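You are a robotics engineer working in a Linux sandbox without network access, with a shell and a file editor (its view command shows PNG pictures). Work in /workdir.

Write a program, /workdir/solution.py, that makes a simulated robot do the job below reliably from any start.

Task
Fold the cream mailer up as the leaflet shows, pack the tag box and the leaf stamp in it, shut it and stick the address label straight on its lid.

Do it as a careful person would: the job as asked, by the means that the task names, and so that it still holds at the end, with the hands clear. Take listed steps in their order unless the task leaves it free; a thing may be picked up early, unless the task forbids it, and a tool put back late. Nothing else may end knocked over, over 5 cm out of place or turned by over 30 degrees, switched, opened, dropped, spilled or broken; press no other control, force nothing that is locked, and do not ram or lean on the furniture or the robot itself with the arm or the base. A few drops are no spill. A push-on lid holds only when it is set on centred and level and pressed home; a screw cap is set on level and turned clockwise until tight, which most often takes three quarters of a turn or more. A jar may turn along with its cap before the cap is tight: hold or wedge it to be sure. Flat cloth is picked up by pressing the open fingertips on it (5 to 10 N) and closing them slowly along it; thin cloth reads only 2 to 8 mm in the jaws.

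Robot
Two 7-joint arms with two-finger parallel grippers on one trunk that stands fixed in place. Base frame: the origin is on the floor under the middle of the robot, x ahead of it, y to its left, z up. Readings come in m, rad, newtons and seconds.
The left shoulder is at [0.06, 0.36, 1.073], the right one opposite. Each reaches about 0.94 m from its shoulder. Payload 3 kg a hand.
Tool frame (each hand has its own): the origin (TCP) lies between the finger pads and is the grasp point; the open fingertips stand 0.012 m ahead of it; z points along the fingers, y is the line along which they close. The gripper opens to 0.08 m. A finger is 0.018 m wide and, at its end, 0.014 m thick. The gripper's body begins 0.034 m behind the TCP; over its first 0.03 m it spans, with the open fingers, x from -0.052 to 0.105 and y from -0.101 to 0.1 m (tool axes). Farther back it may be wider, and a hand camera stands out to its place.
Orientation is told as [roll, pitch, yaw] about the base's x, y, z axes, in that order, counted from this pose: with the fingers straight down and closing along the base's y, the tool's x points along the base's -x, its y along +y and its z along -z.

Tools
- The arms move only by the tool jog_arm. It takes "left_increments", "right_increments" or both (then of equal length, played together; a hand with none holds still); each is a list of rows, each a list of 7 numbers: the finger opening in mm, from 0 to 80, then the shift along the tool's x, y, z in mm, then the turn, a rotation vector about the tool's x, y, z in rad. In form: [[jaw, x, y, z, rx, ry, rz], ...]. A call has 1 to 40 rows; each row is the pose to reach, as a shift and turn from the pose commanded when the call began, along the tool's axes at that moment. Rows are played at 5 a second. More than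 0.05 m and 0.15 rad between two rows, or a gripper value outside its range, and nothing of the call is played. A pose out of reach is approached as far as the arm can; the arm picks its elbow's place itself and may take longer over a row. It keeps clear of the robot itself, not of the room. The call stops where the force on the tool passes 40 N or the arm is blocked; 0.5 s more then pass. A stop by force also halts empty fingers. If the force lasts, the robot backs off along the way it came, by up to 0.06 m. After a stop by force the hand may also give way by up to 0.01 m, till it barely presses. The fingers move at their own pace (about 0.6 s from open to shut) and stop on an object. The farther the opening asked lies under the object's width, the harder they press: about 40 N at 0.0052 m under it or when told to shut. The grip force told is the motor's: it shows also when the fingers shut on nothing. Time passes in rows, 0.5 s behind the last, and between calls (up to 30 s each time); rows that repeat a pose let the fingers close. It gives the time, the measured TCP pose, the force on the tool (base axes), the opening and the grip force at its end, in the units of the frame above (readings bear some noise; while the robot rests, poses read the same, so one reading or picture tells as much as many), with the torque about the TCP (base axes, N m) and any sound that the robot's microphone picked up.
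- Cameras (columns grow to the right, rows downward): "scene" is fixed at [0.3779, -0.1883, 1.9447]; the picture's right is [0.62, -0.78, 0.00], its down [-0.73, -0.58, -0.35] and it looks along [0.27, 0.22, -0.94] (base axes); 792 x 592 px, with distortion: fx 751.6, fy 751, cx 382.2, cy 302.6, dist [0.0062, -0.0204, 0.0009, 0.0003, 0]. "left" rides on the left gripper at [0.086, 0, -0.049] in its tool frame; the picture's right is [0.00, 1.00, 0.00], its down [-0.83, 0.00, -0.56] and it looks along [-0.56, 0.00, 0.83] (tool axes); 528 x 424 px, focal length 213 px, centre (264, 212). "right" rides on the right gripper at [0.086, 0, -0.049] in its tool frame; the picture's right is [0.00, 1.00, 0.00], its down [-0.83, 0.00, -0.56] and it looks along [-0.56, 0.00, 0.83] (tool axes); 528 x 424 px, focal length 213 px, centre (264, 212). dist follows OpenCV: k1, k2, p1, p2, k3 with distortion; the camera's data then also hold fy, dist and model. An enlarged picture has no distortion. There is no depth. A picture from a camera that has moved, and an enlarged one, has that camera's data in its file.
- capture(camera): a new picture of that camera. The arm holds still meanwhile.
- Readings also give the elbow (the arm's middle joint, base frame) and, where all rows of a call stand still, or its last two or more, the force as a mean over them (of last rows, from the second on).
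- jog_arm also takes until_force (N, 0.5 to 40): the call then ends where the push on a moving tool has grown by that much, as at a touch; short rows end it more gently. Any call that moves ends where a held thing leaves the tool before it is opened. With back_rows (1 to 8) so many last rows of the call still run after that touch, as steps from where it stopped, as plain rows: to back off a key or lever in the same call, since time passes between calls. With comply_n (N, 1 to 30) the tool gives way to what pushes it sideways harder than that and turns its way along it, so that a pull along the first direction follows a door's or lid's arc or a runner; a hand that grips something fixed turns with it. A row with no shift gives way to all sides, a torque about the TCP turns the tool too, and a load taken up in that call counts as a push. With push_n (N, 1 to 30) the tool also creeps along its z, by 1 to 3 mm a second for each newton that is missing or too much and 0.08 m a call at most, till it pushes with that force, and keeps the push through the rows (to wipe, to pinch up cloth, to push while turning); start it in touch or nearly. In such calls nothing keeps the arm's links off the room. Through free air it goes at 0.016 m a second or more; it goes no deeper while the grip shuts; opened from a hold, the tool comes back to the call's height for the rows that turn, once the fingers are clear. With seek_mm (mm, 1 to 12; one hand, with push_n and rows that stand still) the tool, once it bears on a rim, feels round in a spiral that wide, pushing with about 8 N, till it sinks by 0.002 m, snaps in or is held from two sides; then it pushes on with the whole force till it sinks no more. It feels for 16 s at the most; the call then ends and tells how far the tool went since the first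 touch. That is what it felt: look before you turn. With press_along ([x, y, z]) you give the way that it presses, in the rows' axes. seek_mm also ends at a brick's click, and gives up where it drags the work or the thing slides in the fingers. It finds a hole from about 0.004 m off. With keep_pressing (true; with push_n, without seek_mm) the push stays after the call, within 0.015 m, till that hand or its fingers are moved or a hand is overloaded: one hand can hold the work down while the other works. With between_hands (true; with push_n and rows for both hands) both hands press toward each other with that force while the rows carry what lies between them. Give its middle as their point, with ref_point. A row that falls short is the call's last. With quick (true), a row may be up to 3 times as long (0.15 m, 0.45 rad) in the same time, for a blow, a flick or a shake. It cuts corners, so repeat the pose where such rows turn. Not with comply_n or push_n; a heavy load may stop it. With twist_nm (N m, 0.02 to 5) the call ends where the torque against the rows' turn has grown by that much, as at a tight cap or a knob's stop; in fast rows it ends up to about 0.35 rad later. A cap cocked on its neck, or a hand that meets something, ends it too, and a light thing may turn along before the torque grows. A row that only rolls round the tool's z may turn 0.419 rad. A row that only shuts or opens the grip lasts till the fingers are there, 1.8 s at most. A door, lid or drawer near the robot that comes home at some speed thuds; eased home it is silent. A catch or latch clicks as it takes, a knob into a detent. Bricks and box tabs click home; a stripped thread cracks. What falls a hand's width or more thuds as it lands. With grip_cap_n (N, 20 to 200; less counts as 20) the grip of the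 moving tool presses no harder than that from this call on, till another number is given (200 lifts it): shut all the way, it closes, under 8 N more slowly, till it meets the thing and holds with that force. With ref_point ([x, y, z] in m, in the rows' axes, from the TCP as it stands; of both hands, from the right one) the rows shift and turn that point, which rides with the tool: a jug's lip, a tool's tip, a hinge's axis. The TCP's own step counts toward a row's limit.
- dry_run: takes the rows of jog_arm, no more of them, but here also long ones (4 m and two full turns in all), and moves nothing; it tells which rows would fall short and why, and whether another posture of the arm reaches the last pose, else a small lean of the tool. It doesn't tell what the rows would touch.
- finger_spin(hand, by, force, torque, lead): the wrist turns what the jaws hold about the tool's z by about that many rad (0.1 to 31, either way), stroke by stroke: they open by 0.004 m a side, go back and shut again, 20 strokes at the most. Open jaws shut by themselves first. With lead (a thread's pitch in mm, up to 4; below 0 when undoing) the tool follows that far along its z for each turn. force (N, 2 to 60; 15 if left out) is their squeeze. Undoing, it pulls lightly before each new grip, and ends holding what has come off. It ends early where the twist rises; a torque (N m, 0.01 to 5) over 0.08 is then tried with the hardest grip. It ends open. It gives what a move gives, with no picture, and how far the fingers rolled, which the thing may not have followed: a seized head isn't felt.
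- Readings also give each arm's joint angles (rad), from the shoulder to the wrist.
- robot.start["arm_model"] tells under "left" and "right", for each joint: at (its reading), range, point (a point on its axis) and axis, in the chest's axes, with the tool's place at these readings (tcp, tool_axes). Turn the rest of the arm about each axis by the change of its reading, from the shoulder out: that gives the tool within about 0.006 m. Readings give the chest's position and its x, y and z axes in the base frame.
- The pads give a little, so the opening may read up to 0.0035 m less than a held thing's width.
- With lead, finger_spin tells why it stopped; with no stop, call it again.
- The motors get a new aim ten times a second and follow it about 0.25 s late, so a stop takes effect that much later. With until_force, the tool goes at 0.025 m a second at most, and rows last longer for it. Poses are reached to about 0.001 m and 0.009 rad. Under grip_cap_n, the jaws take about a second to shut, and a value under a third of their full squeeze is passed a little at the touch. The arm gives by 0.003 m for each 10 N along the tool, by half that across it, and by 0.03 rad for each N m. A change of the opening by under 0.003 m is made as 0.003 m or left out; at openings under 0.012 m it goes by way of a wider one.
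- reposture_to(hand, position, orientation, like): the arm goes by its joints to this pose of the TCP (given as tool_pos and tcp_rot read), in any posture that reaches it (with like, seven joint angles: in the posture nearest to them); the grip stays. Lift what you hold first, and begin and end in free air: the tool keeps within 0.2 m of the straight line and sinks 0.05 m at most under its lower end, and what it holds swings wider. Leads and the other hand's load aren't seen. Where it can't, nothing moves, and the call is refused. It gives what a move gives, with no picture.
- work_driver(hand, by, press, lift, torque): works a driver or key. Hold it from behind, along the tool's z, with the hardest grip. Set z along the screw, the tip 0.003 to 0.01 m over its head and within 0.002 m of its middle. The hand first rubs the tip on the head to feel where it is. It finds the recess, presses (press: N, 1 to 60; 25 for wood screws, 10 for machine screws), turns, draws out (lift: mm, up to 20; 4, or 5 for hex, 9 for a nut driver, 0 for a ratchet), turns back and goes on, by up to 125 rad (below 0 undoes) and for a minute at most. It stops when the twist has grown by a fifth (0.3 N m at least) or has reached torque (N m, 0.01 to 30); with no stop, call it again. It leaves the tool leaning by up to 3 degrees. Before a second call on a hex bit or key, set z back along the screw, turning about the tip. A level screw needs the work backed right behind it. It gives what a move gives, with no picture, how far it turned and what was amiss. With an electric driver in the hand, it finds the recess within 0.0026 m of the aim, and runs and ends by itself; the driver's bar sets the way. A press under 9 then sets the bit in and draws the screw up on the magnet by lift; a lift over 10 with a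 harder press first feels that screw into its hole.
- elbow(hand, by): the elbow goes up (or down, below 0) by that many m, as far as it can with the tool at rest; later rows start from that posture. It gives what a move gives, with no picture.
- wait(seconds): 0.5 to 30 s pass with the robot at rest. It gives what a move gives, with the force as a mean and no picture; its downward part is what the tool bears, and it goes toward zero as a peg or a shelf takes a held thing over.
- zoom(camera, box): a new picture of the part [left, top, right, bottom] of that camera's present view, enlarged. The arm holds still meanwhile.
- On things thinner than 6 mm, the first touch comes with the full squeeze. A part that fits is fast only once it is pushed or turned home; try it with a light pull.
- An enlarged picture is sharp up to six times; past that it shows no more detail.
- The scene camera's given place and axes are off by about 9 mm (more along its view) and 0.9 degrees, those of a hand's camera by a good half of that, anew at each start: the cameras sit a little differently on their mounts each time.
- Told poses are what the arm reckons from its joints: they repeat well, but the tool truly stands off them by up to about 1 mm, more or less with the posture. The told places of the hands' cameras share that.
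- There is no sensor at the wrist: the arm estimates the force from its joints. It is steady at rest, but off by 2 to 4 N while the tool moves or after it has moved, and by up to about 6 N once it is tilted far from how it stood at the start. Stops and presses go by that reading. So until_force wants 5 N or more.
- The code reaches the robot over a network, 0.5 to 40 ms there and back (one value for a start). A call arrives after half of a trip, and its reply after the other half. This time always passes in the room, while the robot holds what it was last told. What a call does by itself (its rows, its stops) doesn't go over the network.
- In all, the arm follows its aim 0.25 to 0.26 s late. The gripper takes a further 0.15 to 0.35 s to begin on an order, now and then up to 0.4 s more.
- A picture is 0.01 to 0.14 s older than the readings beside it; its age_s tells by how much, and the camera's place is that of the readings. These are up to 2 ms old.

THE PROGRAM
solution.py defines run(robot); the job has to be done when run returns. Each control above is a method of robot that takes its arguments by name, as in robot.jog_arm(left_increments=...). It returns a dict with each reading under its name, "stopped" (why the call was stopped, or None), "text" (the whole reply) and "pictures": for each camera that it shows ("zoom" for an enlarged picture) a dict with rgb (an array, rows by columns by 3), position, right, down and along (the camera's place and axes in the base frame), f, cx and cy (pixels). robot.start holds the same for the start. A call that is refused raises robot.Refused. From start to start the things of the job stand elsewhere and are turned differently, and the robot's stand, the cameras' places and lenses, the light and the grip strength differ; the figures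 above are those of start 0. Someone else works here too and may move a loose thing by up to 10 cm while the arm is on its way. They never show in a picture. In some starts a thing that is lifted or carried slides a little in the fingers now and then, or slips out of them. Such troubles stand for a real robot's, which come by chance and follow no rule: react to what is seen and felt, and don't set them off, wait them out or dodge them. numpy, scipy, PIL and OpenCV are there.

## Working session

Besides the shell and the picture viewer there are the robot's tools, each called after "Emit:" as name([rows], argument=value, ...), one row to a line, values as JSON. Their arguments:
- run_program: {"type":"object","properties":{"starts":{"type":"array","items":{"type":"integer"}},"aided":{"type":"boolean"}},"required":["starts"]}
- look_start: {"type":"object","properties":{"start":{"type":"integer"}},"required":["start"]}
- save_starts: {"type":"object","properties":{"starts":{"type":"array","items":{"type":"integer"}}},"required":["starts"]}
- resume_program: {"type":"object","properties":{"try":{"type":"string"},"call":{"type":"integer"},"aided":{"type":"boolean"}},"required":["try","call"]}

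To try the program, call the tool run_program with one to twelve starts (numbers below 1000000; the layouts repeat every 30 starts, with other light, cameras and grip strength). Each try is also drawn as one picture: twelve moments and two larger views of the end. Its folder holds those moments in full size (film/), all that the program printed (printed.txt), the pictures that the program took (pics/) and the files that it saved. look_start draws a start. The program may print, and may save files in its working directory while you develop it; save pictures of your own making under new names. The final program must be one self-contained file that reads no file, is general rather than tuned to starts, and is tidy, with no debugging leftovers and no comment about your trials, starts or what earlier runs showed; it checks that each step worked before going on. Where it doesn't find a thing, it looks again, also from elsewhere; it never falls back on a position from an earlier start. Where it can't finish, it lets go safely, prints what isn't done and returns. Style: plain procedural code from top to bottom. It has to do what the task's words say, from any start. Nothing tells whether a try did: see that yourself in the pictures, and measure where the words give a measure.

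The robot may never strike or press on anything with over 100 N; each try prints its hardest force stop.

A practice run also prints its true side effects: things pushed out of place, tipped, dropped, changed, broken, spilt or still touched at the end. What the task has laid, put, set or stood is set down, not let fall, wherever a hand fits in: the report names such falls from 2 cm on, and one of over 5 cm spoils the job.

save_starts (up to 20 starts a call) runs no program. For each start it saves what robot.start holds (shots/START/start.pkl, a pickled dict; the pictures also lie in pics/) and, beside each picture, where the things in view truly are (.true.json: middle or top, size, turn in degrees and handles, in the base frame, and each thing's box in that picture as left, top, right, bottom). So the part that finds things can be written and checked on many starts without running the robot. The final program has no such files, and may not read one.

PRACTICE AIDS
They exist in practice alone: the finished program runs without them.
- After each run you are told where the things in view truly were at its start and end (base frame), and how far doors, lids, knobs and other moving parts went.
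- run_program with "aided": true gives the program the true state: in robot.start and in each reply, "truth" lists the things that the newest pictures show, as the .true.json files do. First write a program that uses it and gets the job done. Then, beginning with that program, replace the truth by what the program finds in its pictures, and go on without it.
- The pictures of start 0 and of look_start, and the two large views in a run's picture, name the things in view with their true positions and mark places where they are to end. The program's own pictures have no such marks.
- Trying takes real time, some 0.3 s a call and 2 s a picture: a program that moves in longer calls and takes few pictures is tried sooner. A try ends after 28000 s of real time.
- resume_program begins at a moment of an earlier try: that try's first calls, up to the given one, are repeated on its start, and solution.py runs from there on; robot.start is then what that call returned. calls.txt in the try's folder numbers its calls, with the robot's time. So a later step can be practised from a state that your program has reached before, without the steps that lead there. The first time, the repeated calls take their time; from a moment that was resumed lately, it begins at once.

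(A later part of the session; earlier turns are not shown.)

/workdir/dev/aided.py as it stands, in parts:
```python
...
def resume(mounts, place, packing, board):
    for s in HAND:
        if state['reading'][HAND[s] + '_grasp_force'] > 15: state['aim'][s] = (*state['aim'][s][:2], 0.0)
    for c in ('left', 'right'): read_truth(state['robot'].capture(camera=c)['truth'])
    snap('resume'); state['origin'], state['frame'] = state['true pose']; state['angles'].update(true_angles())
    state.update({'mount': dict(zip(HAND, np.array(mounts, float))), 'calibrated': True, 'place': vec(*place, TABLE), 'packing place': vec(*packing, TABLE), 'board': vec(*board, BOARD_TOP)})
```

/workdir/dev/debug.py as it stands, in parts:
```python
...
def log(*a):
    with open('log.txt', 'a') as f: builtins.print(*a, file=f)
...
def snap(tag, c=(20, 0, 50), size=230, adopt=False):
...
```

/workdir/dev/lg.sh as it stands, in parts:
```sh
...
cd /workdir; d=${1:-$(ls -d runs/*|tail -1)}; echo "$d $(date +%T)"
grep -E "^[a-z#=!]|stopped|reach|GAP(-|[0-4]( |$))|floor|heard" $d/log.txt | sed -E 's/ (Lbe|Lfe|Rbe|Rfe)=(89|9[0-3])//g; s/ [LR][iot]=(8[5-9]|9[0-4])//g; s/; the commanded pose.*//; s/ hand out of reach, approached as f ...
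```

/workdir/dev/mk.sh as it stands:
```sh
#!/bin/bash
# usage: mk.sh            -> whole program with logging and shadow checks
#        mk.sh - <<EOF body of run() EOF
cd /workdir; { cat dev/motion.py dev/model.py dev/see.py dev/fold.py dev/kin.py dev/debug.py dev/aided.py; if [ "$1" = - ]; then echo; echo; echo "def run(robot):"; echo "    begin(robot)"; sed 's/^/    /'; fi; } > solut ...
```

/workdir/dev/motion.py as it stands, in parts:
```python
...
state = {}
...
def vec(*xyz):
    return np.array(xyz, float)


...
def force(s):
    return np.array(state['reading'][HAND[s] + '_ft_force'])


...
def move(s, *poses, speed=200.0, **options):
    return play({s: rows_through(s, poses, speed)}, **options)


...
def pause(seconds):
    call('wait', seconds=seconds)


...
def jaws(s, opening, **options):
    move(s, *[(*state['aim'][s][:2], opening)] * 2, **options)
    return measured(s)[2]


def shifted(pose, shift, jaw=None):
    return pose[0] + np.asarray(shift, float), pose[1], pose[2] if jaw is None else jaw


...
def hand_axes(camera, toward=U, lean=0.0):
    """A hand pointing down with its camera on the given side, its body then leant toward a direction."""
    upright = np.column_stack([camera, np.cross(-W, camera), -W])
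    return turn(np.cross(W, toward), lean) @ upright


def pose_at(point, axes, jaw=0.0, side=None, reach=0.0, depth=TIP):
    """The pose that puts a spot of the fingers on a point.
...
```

```bash
cd /workdir && sed -n '256,272p' runs/057_start106/calls.txt; grep -E "^mounts" runs/057_start106/log.txt; grep -E "^find" runs/057_start106/log.txt | head -8; for y in 230 245 260; do python3 dev/arms.py 577 $y 577 200 10; done
```

```text
256 420.7 s zoom
257 422.5 s jog_arm
258 424.1 s jog_arm
259 425.7 s jog_arm
260 429.2 s jog_arm
261 431.1 s jog_arm
262 433.4 s jog_arm
263 434.7 s jog_arm
264 435.4 s jog_arm
265 436.5 s jog_arm
266 437.7 s jog_arm
267 438.6 s jog_arm
268 440.7 s jog_arm
269 442.1 s jog_arm
270 444.6 s wait
271 444.6 s zoom
272 445.9 s jog_arm
mounts {1: array([ 4.9,  2. ,  0.1,  0.2, -0.1,  0.5]), -1: array([ 3.6, -1.5, -3.1,  0.6,  0.2, -0.1])} share 0.98 [-0.8 -0.5 -0. ]
find#1 True share 0.93 [570.5 315.6] -0.7 [-2.4 -3.5  0.3] None
find#2 True share 0.98 [572.1 315.3] -0.7 [-0.8 -3.8  0.2] [528.5 272.7 740. ]
find#3 True share 0.99 [532.8 270.2] 2.1 [-1.3 -4.7  0.3] [528.5 272.7 740. ]
find#7 True share 0.98 [533.  270.3] 2.1 [-1.2 -4.7  0.1] [528.5 272.7 740. ]
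find#11 True share 0.99 [539.2 269.4] 1.8 [ 5.  -5.7 -0.2] [528.5 272.7 740. ]
find#31 False share 0.67 [545.6 278.8] 0.3 [ 79.7 -14.8  16.3] [528.5 272.7 740. ]
find#32 False share 0.62 [545.6 278.8] 0.3 [ 79.7 -14.8  16.3] [528.5 272.7 740. ]
find#33 False share 0.64 [545.6 278.8] 0.3 [ 79.7 -14.8  16.3] [528.5 272.7 740. ]
['577', '230', '577', '200', '10'] raise_flap:223 reach=694; lift_edge:207 reach=694; lift_edge:208 reach=694; lift_edge:210 reach=694; lift_edge:214 arms=199 reach=694 gap=8; lift_edge:216 reach=694; stand_front_wall:292 reach=694; stand_front_wall:295 reach=692; stand_front_wall:298 reach=695; fold_front_wall:280 reach=695; fold_front_wall:281 arms=180 reach=695; fold_front_wall:283 arms=187 reach=695; stand_front_wall:300 reach=695; raise_back_wall:343 reach=692; view_down_on:246 reach=697; pack:464 reach=700; pack:465 reach=701; pack:467 reach=701; pack:468 reach=695
['577', '245', '577', '200', '10'] raise_flap:223 reach=704; lift_edge:207 reach=704; lift_edge:208 reach=704; lift_edge:210 reach=704; lift_edge:214 arms=200 reach=704 gap=8; lift_edge:216 reach=704; stand_front_wall:292 reach=704; stand_front_wall:295 reach=702; stand_front_wall:298 reach=705; fold_front_wall:280 reach=705; fold_front_wall:281 arms=181 reach=705; fold_front_wall:283 arms=190 reach=705; stand_front_wall:300 reach=705; stand_front_wall:297 reach=694; raise_back_wall:343 reach=692; view_down_on:246 reach=697; pack:464 reach=700; pack:465 reach=701; pack:467 reach=701; pack:468 reach=695
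['577', '260', '577', '200', '10'] raise_flap:223 reach=714; feel_table:190 reach=697; feel_table:192 reach=697; feel_table:193 reach=698; feel_table:195 reach=697; lift_edge:207 reach=714; lift_edge:208 reach=714; lift_edge:210 reach=714; lift_edge:214 arms=200 reach=714 gap=8; lift_edge:216 reach=714; fold_back_ear:247 reach=694; stand_front_wall:292 reach=714; stand_front_wall:295 reach=711; stand_front_wall:298 reach=714; fold_front_wall:280 reach=714; fold_front_wall:281 arms=181 reach=714; fold_front_wall:283 arms=192 reach=714; stand_front_wall:300 reach=714; stand_front_wall:297 reach=703; raise_back_wall:343 reach=691; view_down_on:246 reach=697; pack:464 reach=700; pack:465 reach=701; pack:467 reach=701; pack:468 reach=695
```

```bash
cd /workdir && python3 dev/arms.py 528 295 528 260 10; python3 dev/arms.py 535 300 528 260 10;  grep -E "out of reach" runs/057_start103/log.txt | cut -c1-150 | head -20; echo; grep -E "^==|out of reach" runs/057_start97/log.txt | cut -c1-150 | head -40
```

```text
['528', '295', '528', '260', '10'] raise_flap:223 reach=703; lift_edge:207 reach=703; lift_edge:208 reach=703; lift_edge:210 reach=703; lift_edge:214 arms=200 reach=703 gap=8; lift_edge:216 reach=703; stand_front_wall:292 reach=703; stand_front_wall:295 reach=700; stand_front_wall:298 reach=703; fold_front_wall:280 reach=703; fold_front_wall:281 arms=181 reach=703; fold_front_wall:283 arms=195 reach=703; stand_front_wall:300 reach=703; stand_front_wall:297 reach=692; view_down_on:246 reach=714; look_into_tray:450 reach=704; pack:464 reach=716; pack:465 reach=718; pack:467 reach=718; pack:468 reach=711
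['535', '300', '528', '260', '10'] raise_flap:223 reach=711; feel_table:190 reach=692; feel_table:192 reach=692; feel_table:193 reach=693; feel_table:195 reach=692; lift_edge:207 reach=711; lift_edge:208 reach=711; lift_edge:210 reach=711; lift_edge:214 arms=200 reach=711 gap=8; lift_edge:216 reach=711; stand_front_wall:292 reach=711; stand_front_wall:295 reach=708; stand_front_wall:298 reach=712; fold_front_wall:280 reach=712; fold_front_wall:281 arms=181 reach=712; fold_front_wall:283 arms=197 reach=712; stand_front_wall:300 reach=712; stand_front_wall:297 reach=700; view_down_on:246 reach=714; look_into_tray:450 reach=704; pack:464 reach=716; pack:465 reach=718; pack:467 reach=718; pack:468 reach=711
  t274 L[-138   25  125] j69.7 (rF[ 2 -3 19]) left hand out of reach, approached as far as the arm can: row 1

== find the blank
== slide it within reach
== measure it
== crease its left side
== crease its right side
== stand the front wall up
== fold the right front ear in
== fold the left front ear in
== raise the back wall and lock the left side
== lock the right side
== pack the tag box
== pack the leaf stamp
== fold the tuck flap
== fold the left wing
== fold the right wing
== shut the lid
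== stick the label on
== check the box
```

```bash
cd /workdir && dev/mk.sh - <<'E'
resume([[4.9,2,0.1,0.2,-0.1,0.5],[3.6,-1.5,-3.1,0.6,0.2,-0.1]], (528,272),(528,260),(702,-85))
s=1
state['aim'][-1]=shifted(state['aim'][-1], -10*W)
move(-1, state['aim'][-1], speed=15)
def astride(w, jaw, v=90.5):
    return pose_at(vec(-6, s * v, w), hand_axes(-U), jaw)
for jaw in (10.2, 9.7, 9.2, 8.7, 8.2):
    log('---- jaw', jaw)
    move(s, astride(20, 15), astride(20, 15), speed=20, loose=True)
    jaws(s, jaw, loose=True); snap('squeezed')
    for depth in (14, 11, 9, 7.5):
        stopped = move(s, astride(depth + 1, jaw), astride(depth, jaw), astride(depth, jaw), speed=8, loose=True)
        snap('pressed')
        if stopped or force(s)[2] > 32: break
    pause(2)
    if 'click' in state['heard']: break
E
```

```text
(no output)
```

Emit:
resume_program(try="runs/057_start106", call=266, aided=true)

```text
start 106: the program ran to its end; ended at 461 s after 31 calls; force stops 1, the hardest at 40 N; side effects: order box lid is still touched; order box right dust is still touched; order box left side is still touched; order box left roll is still touched; picture: runs/058_start106/film.png
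truly, at the start (base frame, m): cream mailer middle [0.573, 0.319, 0.741], turned -91.0 degrees; tag box middle [0.61, -0.032, 0.757], turned -2.0 degrees; cream mailer inside top [0.577, 0.319, 0.743], turned -91.0 degrees; leaf stamp middle [0.606, -0.132, 0.758], turned -88.0 degrees; address label middle [0.738, -0.087, 0.824], turned -92.0 degrees; cream mailer front wall middle [0.485, 0.321, 0.741], turned to 0.0 degrees (shut 90.0, open 0.0); cream mailer right front ear middle [0.484, 0.205, 0.741], turned to -0.0 degrees (shut 90.0, open 0.0); cream mailer right outer wall middle [0.571, 0.196, 0.741], turned to -0.0 degrees (shut 90.0, open 0.0); cream mailer left front ear middle [0.489, 0.437, 0.741], turned to -0.0 degrees (shut 90.0, open 0.0); cream mailer right wall top middle [0.57, 0.163, 0.741], turned to 0.0 degrees (shut 90.0, open 0.0); cream mailer left outer wall middle [0.576, 0.442, 0.741], turned to -0.0 degrees (shut 90.0, open 0.0); cream mailer back wall middle [0.662, 0.317, 0.741], turned to -0.0 degrees (shut 90.0, open 0.0); cream mailer right inner wall middle [0.57, 0.131, 0.741], turned to 0.0 degrees (shut 90.0, open 0.0); cream mailer right back ear middle [0.658, 0.201, 0.741], turned to 0.0 degrees (shut 90.0, open 0.0); cream mailer left wall top middle [0.577, 0.475, 0.741], turned to 0.0 degrees (shut 90.0, open 0.0); cream mailer left back ear middle [0.663, 0.434, 0.741], turned to 0.0 degrees (shut 90.0, open 0.0)
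truly, at the end (base frame, m): cream mailer middle [0.546, 0.28, 0.741], turned -91.0 degrees; tag box middle [0.61, -0.032, 0.757], turned -2.0 degrees; cream mailer inside top [0.55, 0.28, 0.743], turned -91.0 degrees; address label middle [0.738, -0.087, 0.824], turned -92.0 degrees; cream mailer left outer wall middle [0.547, 0.373, 0.771], turned to 89.5 degrees (shut 90.0, open 0.0); cream mailer left inner wall middle [0.547, 0.367, 0.772], turned to 95.1 degrees (shut 90.0, open 0.0); cream mailer left front ear middle [0.513, 0.37, 0.771], turned to 89.5 degrees (shut 90.0, open 0.0); cream mailer left wall top middle [0.547, 0.37, 0.801], turned to 85.3 degrees (shut 90.0, open 0.0); cream mailer right lid wing middle [0.608, 0.175, 0.859], turned to -0.7 degrees (shut 90.0, open 0.0); cream mailer left back ear middle [0.582, 0.37, 0.772], turned to 89.5 degrees (shut 90.0, open 0.0); cream mailer lid middle [0.609, 0.279, 0.858], turned to 5.3 degrees (shut 90.0, open 0.0); cream mailer tuck flap middle [0.609, 0.279, 0.941], turned to 0.0 degrees (shut 90.0, open 0.0); cream mailer front wall middle [0.485, 0.281, 0.771], turned to 87.5 degrees (shut 90.0, open 0.0); cream mailer back wall middle [0.607, 0.279, 0.771], turned to 85.0 degrees (shut 90.0, open 0.0); cream mailer left lid wing middle [0.611, 0.383, 0.859], turned to 0.2 degrees (shut 90.0, open 0.0); cream mailer right back ear middle [0.58, 0.19, 0.772], turned to 90.4 degrees (shut 90.0, open 0.0)
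truly, parts that move: cream mailer front wall turns from 90 (shut) to 0 (open) degrees: 0 at the start, -0.1 to 145.8 on the way, 87.5 at the end; cream mailer right front ear turns from 90 (shut) to 0 (open) degrees: -0 at the start, -26.6 to 151.9 on the way, 90.3 at the end; cream mailer right outer wall turns from 90 (shut) to 0 (open) degrees: -0 at the start, -0.1 to 0.8 on the way, 0.1 at the end; cream mailer left front ear turns from 90 (shut) to 0 (open) degrees: -0 at the start, -26.6 to 150.3 on the way, 89.5 at the end; cream mailer right wall top turns from 90 (shut) to 0 (open) degrees: 0 at the start, 0 to 7.8 on the way, 1.8 at the end; cream mailer left outer wall turns from 90 (shut) to 0 (open) degrees: -0 at the start, -0.1 to 90.5 on the way, 89.5 at the end; cream mailer back wall turns from 90 (shut) to 0 (open) degrees: -0 at the start, -0 to 88.8 on the way, 85 at the end; cream mailer right inner wall turns from 90 (shut) to 0 (open) degrees: 0 at the start, 0 to 72.3 on the way, 38.8 at the end
```

```bash
cd /workdir && cut -c1-200 runs/058_start106/log.txt | sed -E 's/ (Lbe|Lfe|Rbe|Rfe)=(89|9[0-3])//g'
```

```text
# resume d[-15.  39.] dyaw 0.0 z1 tilt 0 B=85 F=87 Li=123 Lo=90 Lt=55 lid=6
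  t438 R[ 64 -86 157] e[ 0.  0. 10.] F[-1 -1 19] j2.6
---- jaw 10.2
  t440 L[-6 90 32] j15.1 (rF[ 0 -1 18])
  t441 L[-6 90 32] j11.1 (rF[ 0 -1 18])
# squeezed d[0. 1.] dyaw 0.0 z1 tilt 0 B=84 F=87 Li=122 Lo=90 Lt=55 lid=7
  t443 L[-5 90 31] e[ 0.7 -0.5  5.1] F[-4 -3 15] j10.7 (rF[ 0  0 18])
# pressed d[0. 1.] dyaw 0.0 z0 tilt 0 B=84 F=87 Li=120 Lo=90 Lt=58 lid=6
  t444 L[-5 90 31] e[ 0.8 -0.5  7.8] F[-6 -3 20] j10.9 (rF[ 1  0 18])
# pressed d[0. 1.] dyaw 0.0 z0 tilt 0 B=84 F=87 Li=116 Lo=90 Lt=62 lid=7
  t445 L[-5 90 30] e[ 0.9 -0.4  9.2] F[-7 -4 25] j11.2 (rF[ 1  0 17])
# pressed d[0. 1.] dyaw 0.0 z0 tilt 0 B=84 F=87 Li=108 Lo=90 Lt=70 lid=7
  t446 L[-5 90 30] e[ 1.  -0.3 10.7] F[-9 -4 29] j11.2 (rF[ 1  0 16])
# pressed d[0. 1.] dyaw 0.0 z0 tilt 0 B=84 F=87 Li=108 Lo=90 Lt=70 lid=7
# hold d[0. 1.] dyaw 0.0 z0 tilt 0 B=84 F=87 Li=108 Lo=90 Lt=70 lid=7
---- jaw 9.7
  t451 L[-7 91 32] j15.3 (rF[ 2  0 18])
  t452 L[-6 91 32] j10.5 (rF[ 2 -1 17])
# squeezed d[1. 1.] dyaw -1.0 z1 tilt 0 B=83 F=87 Li=116 Lo=90 Lt=63 lid=8
  t455 L[-6 91 30] e[0.1 0.8 4.2] F[-3 -2 13] j9.7 (rF[ 2  0 16])
# pressed d[1. 1.] dyaw -1.0 z0 tilt 0 B=83 F=87 Li=113 Lo=90 Lt=67 lid=8
  t456 L[-6 91 30] e[0.2 0.7 6.8] F[-6  0 18] j9.9 (rF[ 3  1 16])
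# pressed d[1. 1.] dyaw -1.0 z0 tilt 0 B=83 F=87 Li=109 Lo=90 Lt=70 lid=8
  t457 L[-6 91 29] e[0.3 0.5 8.4] F[-7 -2 23] j10.0 (rF[ 2  2 17])
# pressed d[1. 1.] dyaw -1.0 z0 tilt 0 B=83 F=87 Li=104 Lo=90 Lt=76 lid=8
  t458 L[-6 91 29] e[0.4 0.6 9.3] F[-9 -2 27] j10.2 (rF[ 0  1 16]) heard: click, click
# pressed d[1. 1.] dyaw -1.0 z0 tilt 0 B=84 F=87 Li=99 Lo=90 Lt=81 lid=7
# hold d[1. 1.] dyaw -1.0 z0 tilt 0 B=85 F=88 Li=95 Lo=90 Lt=85 lid=5
```

```bash
cd /workdir && cat > /tmp/seat.sh <<'X'
cd /workdir; dev/mk.sh - <<E
resume([[4.9,2,0.1,0.2,-0.1,0.5],[3.6,-1.5,-3.1,0.6,0.2,-0.1]], (528,272),(528,260),(702,-85))
s=1
state['aim'][-1]=shifted(state['aim'][-1], -10*W)
move(-1, state['aim'][-1], speed=15)
def astride(w, jaw, v=90.5+$2):
    return pose_at(vec(-6, s * v, w), hand_axes(-U), jaw)
for jaw in ($1,):
    log('---- jaw', jaw)
    move(s, astride(20, 15), astride(20, 15), speed=20, loose=True)
    jaws(s, jaw, loose=True); snap('squeezed')
    for depth in (10, 8, 6.5, 5):
        stopped = move(s, astride(depth + 1, jaw), astride(depth, jaw), astride(depth, jaw), speed=8, loose=True)
        snap('pressed')
        if stopped or force(s)[2] > 32: break
    pause(2)
    if 'click' in state['heard']: break
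E
X
bash /tmp/seat.sh "9.0,9.0" 0
```

```text
(no output)
```

Emit:
resume_program(try="runs/057_start106", call=266, aided=true)

```text
start 106: the program ran to its end; ended at 450 s after 18 calls; force stops 0; side effects: order box lid is still touched; order box right dust is still touched; order box left side is still touched; order box left inner is still touched; order box left roll is still touched; picture: runs/059_start106/film.png
truly, at the start (base frame, m): cream mailer middle [0.573, 0.319, 0.741], turned -91.0 degrees; tag box middle [0.61, -0.032, 0.757], turned -2.0 degrees; cream mailer inside top [0.577, 0.319, 0.743], turned -91.0 degrees; leaf stamp middle [0.606, -0.132, 0.758], turned -88.0 degrees; address label middle [0.738, -0.087, 0.824], turned -92.0 degrees; cream mailer front wall middle [0.485, 0.321, 0.741], turned to 0.0 degrees (shut 90.0, open 0.0); cream mailer right front ear middle [0.484, 0.205, 0.741], turned to -0.0 degrees (shut 90.0, open 0.0); cream mailer right outer wall middle [0.571, 0.196, 0.741], turned to -0.0 degrees (shut 90.0, open 0.0); cream mailer left front ear middle [0.489, 0.437, 0.741], turned to -0.0 degrees (shut 90.0, open 0.0); cream mailer right wall top middle [0.57, 0.163, 0.741], turned to 0.0 degrees (shut 90.0, open 0.0); cream mailer left outer wall middle [0.576, 0.442, 0.741], turned to -0.0 degrees (shut 90.0, open 0.0); cream mailer back wall middle [0.662, 0.317, 0.741], turned to -0.0 degrees (shut 90.0, open 0.0); cream mailer right inner wall middle [0.57, 0.131, 0.741], turned to 0.0 degrees (shut 90.0, open 0.0); cream mailer right back ear middle [0.658, 0.201, 0.741], turned to 0.0 degrees (shut 90.0, open 0.0); cream mailer left wall top middle [0.577, 0.475, 0.741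], turned to 0.0 degrees (shut 90.0, open 0.0); cream mailer left back ear middle [0.663, 0.434, 0.741], turned to 0.0 degrees (shut 90.0, open 0.0)
truly, at the end (base frame, m): cream mailer middle [0.545, 0.279, 0.741], turned -90.0 degrees; tag box middle [0.61, -0.032, 0.757], turned -2.0 degrees; cream mailer inside top [0.549, 0.279, 0.743], turned -90.0 degrees; address label middle [0.738, -0.087, 0.824], turned -92.0 degrees; cream mailer left outer wall middle [0.545, 0.373, 0.771], turned to 89.6 degrees (shut 90.0, open 0.0); cream mailer left inner wall middle [0.545, 0.366, 0.772], turned to 95.7 degrees (shut 90.0, open 0.0); cream mailer left front ear middle [0.511, 0.37, 0.771], turned to 89.5 degrees (shut 90.0, open 0.0); cream mailer left wall top middle [0.545, 0.37, 0.801], turned to 84.7 degrees (shut 90.0, open 0.0); cream mailer left back ear middle [0.581, 0.369, 0.772], turned to 89.5 degrees (shut 90.0, open 0.0); cream mailer right lid wing middle [0.608, 0.175, 0.859], turned to -0.1 degrees (shut 90.0, open 0.0); cream mailer lid middle [0.609, 0.279, 0.858], turned to 5.2 degrees (shut 90.0, open 0.0); cream mailer tuck flap middle [0.608, 0.279, 0.941], turned to 0.0 degrees (shut 90.0, open 0.0); cream mailer front wall middle [0.485, 0.28, 0.771], turned to 87.4 degrees (shut 90.0, open 0.0); cream mailer back wall middle [0.606, 0.279, 0.771], turned to 85.2 degrees (shut 90.0, open 0.0); cream mailer left lid wing middle [0.609, 0.383, 0.859], turned to 0.2 degrees (shut 90.0, open 0.0); cream mailer right back ear middle [0.58, 0.19, 0.772], turned to 90.4 degrees (shut 90.0, open 0.0)
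truly, parts that move: cream mailer front wall turns from 90 (shut) to 0 (open) degrees: 0 at the start, 0 to 87.4 on the way, 87.4 at the end; cream mailer right front ear turns from 90 (shut) to 0 (open) degrees: -0 at the start, -0 to -0 on the way, -0 at the end; cream mailer right outer wall turns from 90 (shut) to 0 (open) degrees: -0 at the start, -0 to -0 on the way, -0 at the end; cream mailer left front ear turns from 90 (shut) to 0 (open) degrees: -0 at the start, -0 to 90 on the way, 89.5 at the end; cream mailer right wall top turns from 90 (shut) to 0 (open) degrees: 0 at the start, 0 to 0 on the way, 0 at the end; cream mailer left outer wall turns from 90 (shut) to 0 (open) degrees: -0 at the start, -0 to 90.5 on the way, 89.6 at the end; cream mailer back wall turns from 90 (shut) to 0 (open) degrees: -0 at the start, -0 to 85.2 on the way, 85.2 at the end; cream mailer right inner wall turns from 90 (shut) to 0 (open) degrees: 0 at the start, 0 to 0 on the way, 0 at the end
```

```bash
cd /workdir && cut -c1-200 $(ls -d runs/*|tail -1)/log.txt | sed -E 's/ (Lbe|Lfe|Rbe|Rfe)=(89|9[0-3])//g; s/ tilt 0//; s/dyaw.*B=/B=/'; bash /tmp/seat.sh "8.4,8.4" 0
```

```text
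# resume d[-15.  39.] B=85 F=87 Li=123 Lo=90 Lt=55 lid=6
  t438 R[ 64 -86 157] e[ 0.  0. 10.] F[-1 -1 19] j2.6
---- jaw 9.0
  t440 L[-6 90 32] j15.1 (rF[ 0 -1 18])
  t442 L[-6 90 32] j9.5 (rF[ 0 -1 18])
# squeezed d[0. 0.] B=84 F=87 Li=121 Lo=90 Lt=58 lid=7
  t444 L[-6 91 30] e[0.  0.1 8.3] F[-6 -3 23] j9.4 (rF[ 1  1 17])
# pressed d[0. 0.] B=84 F=87 Li=113 Lo=90 Lt=66 lid=7
  t445 L[-6 91 29] e[0.3 0.5 9.2] F[-7 -4 25] j9.5 (rF[ 2  1 16])
# pressed d[0. 0.] B=84 F=87 Li=102 Lo=90 Lt=79 lid=7
  t446 L[-6 91 29] e[ 0.4  0.5 10.5] F[-9 -5 31] j9.5 (rF[ 1  2 15]) heard: click, click
# pressed d[0. 0.] B=84 F=87 Li=100 Lo=90 Lt=80 lid=6
  t447 L[-6 91 29] e[ 0.5  0.5 11.8] F[-9 -4 32] j9.5 (rF[ 0  2 16])
# pressed d[0. 0.] B=85 F=87 Li=98 Lo=90 Lt=82 lid=6
# hold d[0. 0.] B=85 F=87 Li=96 Lo=90 Lt=85 lid=5
```

Emit:
resume_program(try="runs/057_start106", call=266, aided=true)

```text
start 106: the program ran to its end; ended at 457 s after 25 calls; force stops 0; side effects: order box lid is still touched; order box right dust is still touched; order box left side is still touched; order box left inner is still touched; picture: runs/060_start106/film.png
truly, at the start (base frame, m): cream mailer middle [0.573, 0.319, 0.741], turned -91.0 degrees; tag box middle [0.61, -0.032, 0.757], turned -2.0 degrees; cream mailer inside top [0.577, 0.319, 0.743], turned -91.0 degrees; leaf stamp middle [0.606, -0.132, 0.758], turned -88.0 degrees; address label middle [0.738, -0.087, 0.824], turned -92.0 degrees; cream mailer front wall middle [0.485, 0.321, 0.741], turned to 0.0 degrees (shut 90.0, open 0.0); cream mailer right front ear middle [0.484, 0.205, 0.741], turned to -0.0 degrees (shut 90.0, open 0.0); cream mailer right outer wall middle [0.571, 0.196, 0.741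], turned to -0.0 degrees (shut 90.0, open 0.0); cream mailer left front ear middle [0.489, 0.437, 0.741], turned to -0.0 degrees (shut 90.0, open 0.0); cream mailer right wall top middle [0.57, 0.163, 0.741], turned to 0.0 degrees (shut 90.0, open 0.0); cream mailer left outer wall middle [0.576, 0.442, 0.741], turned to -0.0 degrees (shut 90.0, open 0.0); cream mailer back wall middle [0.662, 0.317, 0.741], turned to -0.0 degrees (shut 90.0, open 0.0); cream mailer right inner wall middle [0.57, 0.131, 0.741], turned to 0.0 degrees (shut 90.0, open 0.0); cream mailer right back ear middle [0.658, 0.201, 0.741], turned to 0.0 degrees (shut 90.0, open 0.0); cream mailer left wall top middle [0.577, 0.475, 0.741], turned to 0.0 degrees (shut 90.0, open 0.0); cream mailer left back ear middle [0.663, 0.434, 0.741], turned to 0.0 degrees (shut 90.0, open 0.0)
truly, at the end (base frame, m): cream mailer middle [0.545, 0.279, 0.741], turned -90.0 degrees; tag box middle [0.61, -0.032, 0.757], turned -2.0 degrees; cream mailer inside top [0.549, 0.279, 0.743], turned -90.0 degrees; address label middle [0.738, -0.087, 0.824], turned -92.0 degrees; cream mailer left outer wall middle [0.546, 0.373, 0.771], turned to 90.2 degrees (shut 90.0, open 0.0); cream mailer left inner wall middle [0.546, 0.366, 0.774], turned to 115.4 degrees (shut 90.0, open 0.0); cream mailer left front ear middle [0.512, 0.37, 0.771], turned to 89.7 degrees (shut 90.0, open 0.0); cream mailer left wall top middle [0.546, 0.369, 0.802], turned to 64.5 degrees (shut 90.0, open 0.0); cream mailer right lid wing middle [0.61, 0.175, 0.859], turned to 0.1 degrees (shut 90.0, open 0.0); cream mailer left back ear middle [0.582, 0.369, 0.773], turned to 89.8 degrees (shut 90.0, open 0.0); cream mailer lid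 middle [0.611, 0.279, 0.857], turned to 8.5 degrees (shut 90.0, open 0.0); cream mailer tuck flap middle [0.609, 0.279, 0.941], turned to 0.0 degrees (shut 90.0, open 0.0); cream mailer front wall middle [0.485, 0.28, 0.771], turned to 87.4 degrees (shut 90.0, open 0.0); cream mailer back wall middle [0.608, 0.279, 0.771], turned to 82.6 degrees (shut 90.0, open 0.0); cream mailer left lid wing middle [0.611, 0.383, 0.859], turned to 0.2 degrees (shut 90.0, open 0.0); cream mailer right back ear middle [0.581, 0.19, 0.773], turned to 90.4 degrees (shut 90.0, open 0.0)
truly, parts that move: cream mailer front wall turns from 90 (shut) to 0 (open) degrees: 0 at the start, 0 to 87.4 on the way, 87.4 at the end; cream mailer right front ear turns from 90 (shut) to 0 (open) degrees: -0 at the start, -0 to -0 on the way, -0 at the end; cream mailer right outer wall turns from 90 (shut) to 0 (open) degrees: -0 at the start, -0 to -0 on the way, -0 at the end; cream mailer left front ear turns from 90 (shut) to 0 (open) degrees: -0 at the start, -0 to 90 on the way, 89.7 at the end; cream mailer right wall top turns from 90 (shut) to 0 (open) degrees: 0 at the start, 0 to 0 on the way, 0 at the end; cream mailer left outer wall turns from 90 (shut) to 0 (open) degrees: -0 at the start, -0 to 90.5 on the way, 90.2 at the end; cream mailer back wall turns from 90 (shut) to 0 (open) degrees: -0 at the start, -0 to 84.6 on the way, 82.6 at the end; cream mailer right inner wall turns from 90 (shut) to 0 (open) degrees: 0 at the start, 0 to 0 on the way, 0 at the end
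```

```bash
cd /workdir && cut -c1-200 $(ls -d runs/*|tail -1)/log.txt | sed -E 's/ (Lbe|Lfe|Rbe|Rfe)=(89|9[0-3])//g; s/ tilt 0//; s/dyaw.*B=/B=/'; bash /tmp/seat.sh "9.1,9.1" 2.5
```

```text
# resume d[-15.  39.] B=85 F=87 Li=123 Lo=90 Lt=55 lid=6
  t438 R[ 64 -86 157] e[ 0.  0. 10.] F[-1 -1 19] j2.6
---- jaw 8.4
  t439 L[-6 90 32] j15.1 (rF[ 0  0 19])
  t441 L[-6 90 32] j8.8 (rF[ 0  0 19])
# squeezed d[0. 0.] B=84 F=87 Li=122 Lo=90 Lt=57 lid=7
  t443 L[-6 91 31] e[0.  0.1 8.9] F[-8 -1 26] j8.8 (rF[ 0  1 18])
# pressed d[0. 0.] B=84 F=87 Li=119 Lo=90 Lt=60 lid=7
  t444 L[-6 91 31] e[ 0.1  0.1 10.7] F[-9 -2 29] j9.0 (rF[ 0  1 18])
# pressed d[0. 0.] B=84 F=87 Li=118 Lo=90 Lt=61 lid=7
  t445 L[-6 91 30] e[ 0.2  0.2 11.9] F[-10  -2  35] j9.0 (rF[ 0  0 18])
# pressed d[0. 0.] B=84 F=87 Li=116 Lo=90 Lt=64 lid=7
# hold d[0. 0.] B=84 F=87 Li=113 Lo=90 Lt=67 lid=7
---- jaw 8.4
  t450 L[-6 91 32] j15.1 (rF[ 1 -1 19])
  t451 L[-6 91 32] j8.8 (rF[ 1 -1 18])
# squeezed d[0. 0.] B=83 F=87 Li=118 Lo=90 Lt=62 lid=8
  t453 L[-6 91 31] e[-0.2  0.2  9.3] F[-6 -4 27] j8.8 (rF[ 2  1 18])
# pressed d[0. 0.] B=83 F=87 Li=118 Lo=90 Lt=62 lid=8
  t454 L[-6 91 31] e[-0.2  0.2 11.2] F[-8 -4 33] j8.8 (rF[ 1  1 17])
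# pressed d[0. 0.] B=83 F=87 Li=117 Lo=90 Lt=63 lid=9
# hold d[0. 0.] B=83 F=87 Li=115 Lo=90 Lt=64 lid=8
```

Emit:
resume_program(try="runs/057_start106", call=266, aided=true)

```text
start 106: the program ran to its end; ended at 452 s after 20 calls; force stops 0; side effects: order box lid is still touched; order box right dust is still touched; order box left side is still touched; order box left inner is still touched; order box left roll is still touched; picture: runs/061_start106/film.png
truly, at the start (base frame, m): cream mailer middle [0.573, 0.319, 0.741], turned -91.0 degrees; tag box middle [0.61, -0.032, 0.757], turned -2.0 degrees; cream mailer inside top [0.577, 0.319, 0.743], turned -91.0 degrees; leaf stamp middle [0.606, -0.132, 0.758], turned -88.0 degrees; address label middle [0.738, -0.087, 0.824], turned -92.0 degrees; cream mailer front wall middle [0.485, 0.321, 0.741], turned to 0.0 degrees (shut 90.0, open 0.0); cream mailer right front ear middle [0.484, 0.205, 0.741], turned to -0.0 degrees (shut 90.0, open 0.0); cream mailer right outer wall middle [0.571, 0.196, 0.741], turned to -0.0 degrees (shut 90.0, open 0.0); cream mailer left front ear middle [0.489, 0.437, 0.741], turned to -0.0 degrees (shut 90.0, open 0.0); cream mailer right wall top middle [0.57, 0.163, 0.741], turned to 0.0 degrees (shut 90.0, open 0.0); cream mailer left outer wall middle [0.576, 0.442, 0.741], turned to -0.0 degrees (shut 90.0, open 0.0); cream mailer back wall middle [0.662, 0.317, 0.741], turned to -0.0 degrees (shut 90.0, open 0.0); cream mailer right inner wall middle [0.57, 0.131, 0.741], turned to 0.0 degrees (shut 90.0, open 0.0); cream mailer right back ear middle [0.658, 0.201, 0.741], turned to 0.0 degrees (shut 90.0, open 0.0); cream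 mailer left wall top middle [0.577, 0.475, 0.741], turned to 0.0 degrees (shut 90.0, open 0.0); cream mailer left back ear middle [0.663, 0.434, 0.741], turned to 0.0 degrees (shut 90.0, open 0.0)
truly, at the end (base frame, m): cream mailer middle [0.546, 0.28, 0.741], turned -90.0 degrees; tag box middle [0.61, -0.032, 0.757], turned -2.0 degrees; cream mailer inside top [0.55, 0.28, 0.743], turned -90.0 degrees; address label middle [0.738, -0.087, 0.824], turned -92.0 degrees; cream mailer left outer wall middle [0.546, 0.374, 0.771], turned to 89.6 degrees (shut 90.0, open 0.0); cream mailer left inner wall middle [0.546, 0.367, 0.772], turned to 97.7 degrees (shut 90.0, open 0.0); cream mailer left front ear middle [0.512, 0.371, 0.771], turned to 89.5 degrees (shut 90.0, open 0.0); cream mailer left wall top middle [0.546, 0.37, 0.801], turned to 82.7 degrees (shut 90.0, open 0.0); cream mailer right lid wing middle [0.61, 0.176, 0.859], turned to -0.3 degrees (shut 90.0, open 0.0); cream mailer left back ear middle [0.582, 0.37, 0.772], turned to 89.5 degrees (shut 90.0, open 0.0); cream mailer lid middle [0.61, 0.28, 0.858], turned to 6.8 degrees (shut 90.0, open 0.0); cream mailer tuck flap middle [0.609, 0.28, 0.941], turned to 0.0 degrees (shut 90.0, open 0.0); cream mailer front wall middle [0.485, 0.281, 0.771], turned to 87.4 degrees (shut 90.0, open 0.0); cream mailer back wall middle [0.608, 0.28, 0.771], turned to 84.0 degrees (shut 90.0, open 0.0); cream mailer left lid wing middle [0.611, 0.384, 0.859], turned to 0.2 degrees (shut 90.0, open 0.0); cream mailer right back ear middle [0.581, 0.19, 0.772], turned to 90.4 degrees (shut 90.0, open 0.0)
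truly, parts that move: cream mailer front wall turns from 90 (shut) to 0 (open) degrees: 0 at the start, 0 to 87.4 on the way, 87.4 at the end; cream mailer right front ear turns from 90 (shut) to 0 (open) degrees: -0 at the start, -0 to -0 on the way, -0 at the end; cream mailer right outer wall turns from 90 (shut) to 0 (open) degrees: -0 at the start, -0 to -0 on the way, -0 at the end; cream mailer left front ear turns from 90 (shut) to 0 (open) degrees: -0 at the start, -0 to 90 on the way, 89.5 at the end; cream mailer right wall top turns from 90 (shut) to 0 (open) degrees: 0 at the start, 0 to 0 on the way, 0 at the end; cream mailer left outer wall turns from 90 (shut) to 0 (open) degrees: -0 at the start, -0 to 90.5 on the way, 89.6 at the end; cream mailer back wall turns from 90 (shut) to 0 (open) degrees: -0 at the start, -0 to 84.6 on the way, 84 at the end; cream mailer right inner wall turns from 90 (shut) to 0 (open) degrees: 0 at the start, 0 to 0 on the way, 0 at the end
```

```bash
cd /workdir && cut -c1-200 $(ls -d runs/*|tail -1)/log.txt | sed -E 's/ (Lbe|Lfe|Rbe|Rfe)=(89|9[0-3])//g; s/ tilt 0//; s/dyaw.*B=/B=/'; bash /tmp/seat.sh "9.1,9.1" -2.5
```

```text
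# resume d[-15.  39.] B=85 F=87 Li=123 Lo=90 Lt=55 lid=6
  t438 R[ 64 -86 157] e[ 0.  0. 10.] F[-1 -1 19] j2.6
---- jaw 9.1
  t440 L[-6 92 32] F[-2 -4  1] j15.1 (rF[ 0 -1 19])
  t441 L[-5 91 32] e[ 0.7 -1.9 -0.3] F[-1 -5  0] j9.5 (rF[ 0 -2 18])
# squeezed d[0. 1.] B=84 F=87 Li=121 Lo=90 Lt=58 lid=6
  t443 L[-5 92 31] e[ 1.4 -1.4  8.9] j9.2 stopped in row 5 (left hand): the held thing left the tool; the commanded pose is now the measured one
  t444 R[ 64 -86 157] e[ 0.9  0.9 10.1] F[ 0 -2 20] j2.6
  t446 L[-5 91 30] e[ 1.2 -1.6  8. ] F[-4 -5 23] j9.4 (rF[ 0 -1 18])
# pressed d[1. 1.] B=83 F=87 Li=111 Lo=90 Lt=69 lid=8
  t447 L[-5 91 30] e[ 1.2 -1.6  9.8] F[-5 -5 26] j9.4 (rF[ 0 -1 17])
# pressed d[1. 1.] B=83 F=87 Li=109 Lo=90 Lt=71 lid=8
  t448 L[-5 92 29] e[ 1.1 -1.5 10.8] F[-4 -4 30] j9.7 (rF[ 0 -1 17])
# pressed d[1. 1.] B=83 F=87 Li=102 Lo=90 Lt=78 lid=8
  t449 L[-5 92 29] e[ 1.1 -1.5 12. ] F[-4 -5 32] j9.7 (rF[-1 -4 18]) heard: click, click
# pressed d[1. 1.] B=84 F=87 Li=100 Lo=90 Lt=81 lid=8
# hold d[1. 1.] B=84 F=87 Li=98 Lo=90 Lt=83 lid=7
```

Emit:
resume_program(try="runs/057_start106", call=266, aided=true)

```text
start 106: the program ran to its end; ended at 462 s after 29 calls; force stops 0; side effects: order box lid is still touched; order box right dust is still touched; order box left side is still touched; order box left inner is still touched; order box left roll is still touched; picture: runs/062_start106/film.png
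truly, at the start (base frame, m): cream mailer middle [0.573, 0.319, 0.741], turned -91.0 degrees; tag box middle [0.61, -0.032, 0.757], turned -2.0 degrees; cream mailer inside top [0.577, 0.319, 0.743], turned -91.0 degrees; leaf stamp middle [0.606, -0.132, 0.758], turned -88.0 degrees; address label middle [0.738, -0.087, 0.824], turned -92.0 degrees; cream mailer front wall middle [0.485, 0.321, 0.741], turned to 0.0 degrees (shut 90.0, open 0.0); cream mailer right front ear middle [0.484, 0.205, 0.741], turned to -0.0 degrees (shut 90.0, open 0.0); cream mailer right outer wall middle [0.571, 0.196, 0.741], turned to -0.0 degrees (shut 90.0, open 0.0); cream mailer left front ear middle [0.489, 0.437, 0.741], turned to -0.0 degrees (shut 90.0, open 0.0); cream mailer right wall top middle [0.57, 0.163, 0.741], turned to 0.0 degrees (shut 90.0, open 0.0); cream mailer left outer wall middle [0.576, 0.442, 0.741], turned to -0.0 degrees (shut 90.0, open 0.0); cream mailer back wall middle [0.662, 0.317, 0.741], turned to -0.0 degrees (shut 90.0, open 0.0); cream mailer right inner wall middle [0.57, 0.131, 0.741], turned to 0.0 degrees (shut 90.0, open 0.0); cream mailer right back ear middle [0.658, 0.201, 0.741], turned to 0.0 degrees (shut 90.0, open 0.0); cream mailer left wall top middle [0.577, 0.475, 0.741], turned to 0.0 degrees (shut 90.0, open 0.0); cream mailer left back ear middle [0.663, 0.434, 0.741], turned to 0.0 degrees (shut 90.0, open 0.0)
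truly, at the end (base frame, m): cream mailer middle [0.545, 0.278, 0.741], turned -90.0 degrees; tag box middle [0.61, -0.032, 0.757], turned -2.0 degrees; cream mailer inside top [0.549, 0.278, 0.743], turned -90.0 degrees; address label middle [0.738, -0.087, 0.824], turned -92.0 degrees; cream mailer left outer wall middle [0.545, 0.372, 0.771], turned to 89.6 degrees (shut 90.0, open 0.0); cream mailer left inner wall middle [0.545, 0.365, 0.773], turned to 99.4 degrees (shut 90.0, open 0.0); cream mailer left front ear middle [0.511, 0.368, 0.771], turned to 89.5 degrees (shut 90.0, open 0.0); cream mailer left wall top middle [0.545, 0.368, 0.801], turned to 80.6 degrees (shut 90.0, open 0.0); cream mailer right lid wing middle [0.61, 0.175, 0.859], turned to 0.1 degrees (shut 90.0, open 0.0); cream mailer left back ear middle [0.581, 0.368, 0.772], turned to 89.7 degrees (shut 90.0, open 0.0); cream mailer lid middle [0.61, 0.278, 0.858], turned to 7.1 degrees (shut 90.0, open 0.0); cream mailer tuck flap middle [0.609, 0.278, 0.941], turned to 0.0 degrees (shut 90.0, open 0.0); cream mailer front wall middle [0.485, 0.278, 0.771], turned to 87.4 degrees (shut 90.0, open 0.0); cream mailer back wall middle [0.607, 0.278, 0.771], turned to 83.6 degrees (shut 90.0, open 0.0); cream mailer left lid wing middle [0.61, 0.382, 0.859], turned to 0.2 degrees (shut 90.0, open 0.0); cream mailer right back ear middle [0.581, 0.189, 0.772], turned to 90.4 degrees (shut 90.0, open 0.0)
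truly, parts that move: cream mailer front wall turns from 90 (shut) to 0 (open) degrees: 0 at the start, 0 to 87.4 on the way, 87.4 at the end; cream mailer right front ear turns from 90 (shut) to 0 (open) degrees: -0 at the start, -0 to -0 on the way, -0 at the end; cream mailer right outer wall turns from 90 (shut) to 0 (open) degrees: -0 at the start, -0 to -0 on the way, -0 at the end; cream mailer left front ear turns from 90 (shut) to 0 (open) degrees: -0 at the start, -0 to 90 on the way, 89.5 at the end; cream mailer right wall top turns from 90 (shut) to 0 (open) degrees: 0 at the start, 0 to 0 on the way, 0 at the end; cream mailer left outer wall turns from 90 (shut) to 0 (open) degrees: -0 at the start, -0 to 90.5 on the way, 89.6 at the end; cream mailer back wall turns from 90 (shut) to 0 (open) degrees: -0 at the start, -0 to 84.6 on the way, 83.6 at the end; cream mailer right inner wall turns from 90 (shut) to 0 (open) degrees: 0 at the start, 0 to 0 on the way, 0 at the end
```

```bash
cd /workdir && cut -c1-200 $(ls -d runs/*|tail -1)/log.txt | sed -E 's/ (Lbe|Lfe|Rbe|Rfe)=(89|9[0-3])//g; s/ tilt 0//; s/dyaw.*B=/B=/'
```

```text
# resume d[-15.  39.] B=85 F=87 Li=123 Lo=90 Lt=55 lid=6
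  t438 R[ 64 -86 157] e[ 0.  0. 10.] F[-1 -1 19] j2.6
---- jaw 9.1
  t440 L[-6 88 32] j15.1 (rF[ 0  0 18])
  t442 L[-6 90 32] e[-0.3  1.7 -0.2] j8.7 stopped in row 2 (left hand): the held thing left the tool; the commanded pose is now the measured one
  t443 R[ 65 -87 157] e[ 1.3 -0.5  9.9] F[-2 -3 16] j2.6
  t444 L[-6 90 32] e[-0.5  1.5  0.1] F[-4  4  0] j8.7 (rF[-2 -3 16])
# squeezed d[ 0. -1.] B=84 F=87 Li=122 Lo=90 Lt=58 lid=7
  t446 L[-6 89 32] e[-0.5  1.4  9.6] F[-12   3  29] j8.7 (rF[-2 -3 15])
# pressed d[ 0. -1.] B=83 F=87 Li=121 Lo=90 Lt=59 lid=7
  t447 L[-6 89 32] e[-0.4  1.4 11.6] F[-13   2  33] j8.7 (rF[-2 -2 16])
# pressed d[ 0. -1.] B=83 F=87 Li=120 Lo=90 Lt=59 lid=7
# hold d[ 0. -1.] B=83 F=87 Li=120 Lo=90 Lt=60 lid=7
---- jaw 9.1
  t452 L[-6 89 32] j14.8 (rF[-1 -3 17])
  t453 L[-6 89 32] e[-0.1  1.3 -0.2] j8.8 (rF[ 0 -3 17])
# squeezed d[ 0. -1.] B=82 F=87 Li=120 Lo=90 Lt=60 lid=9
  t456 L[-6 89 30] e[0.  1.3 8.3] F[-6  0 22] j9.4 (rF[-1 -1 17])
# pressed d[ 0. -1.] B=82 F=87 Li=115 Lo=90 Lt=65 lid=8
  t457 L[-6 89 30] e[ 0.1  1.4 10.2] F[-9 -1 28] j9.4 (rF[-1  0 16])
# pressed d[ 0. -1.] B=83 F=87 Li=113 Lo=90 Lt=67 lid=8
  t458 L[-6 89 30] e[ 0.2  1.4 11.5] F[-8  1 30] j9.5 (rF[-1  0 15])
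# pressed d[ 0. -1.] B=83 F=87 Li=111 Lo=90 Lt=69 lid=8
  t459 L[-6 89 30] e[ 0.3  1.3 12.8] F[-9  0 35] j9.7 (rF[-2  0 16])
# pressed d[ 0. -1.] B=83 F=87 Li=107 Lo=90 Lt=73 lid=8
   heard: click, click
# hold d[ 0. -1.] B=84 F=87 Li=99 Lo=90 Lt=81 lid=7
```

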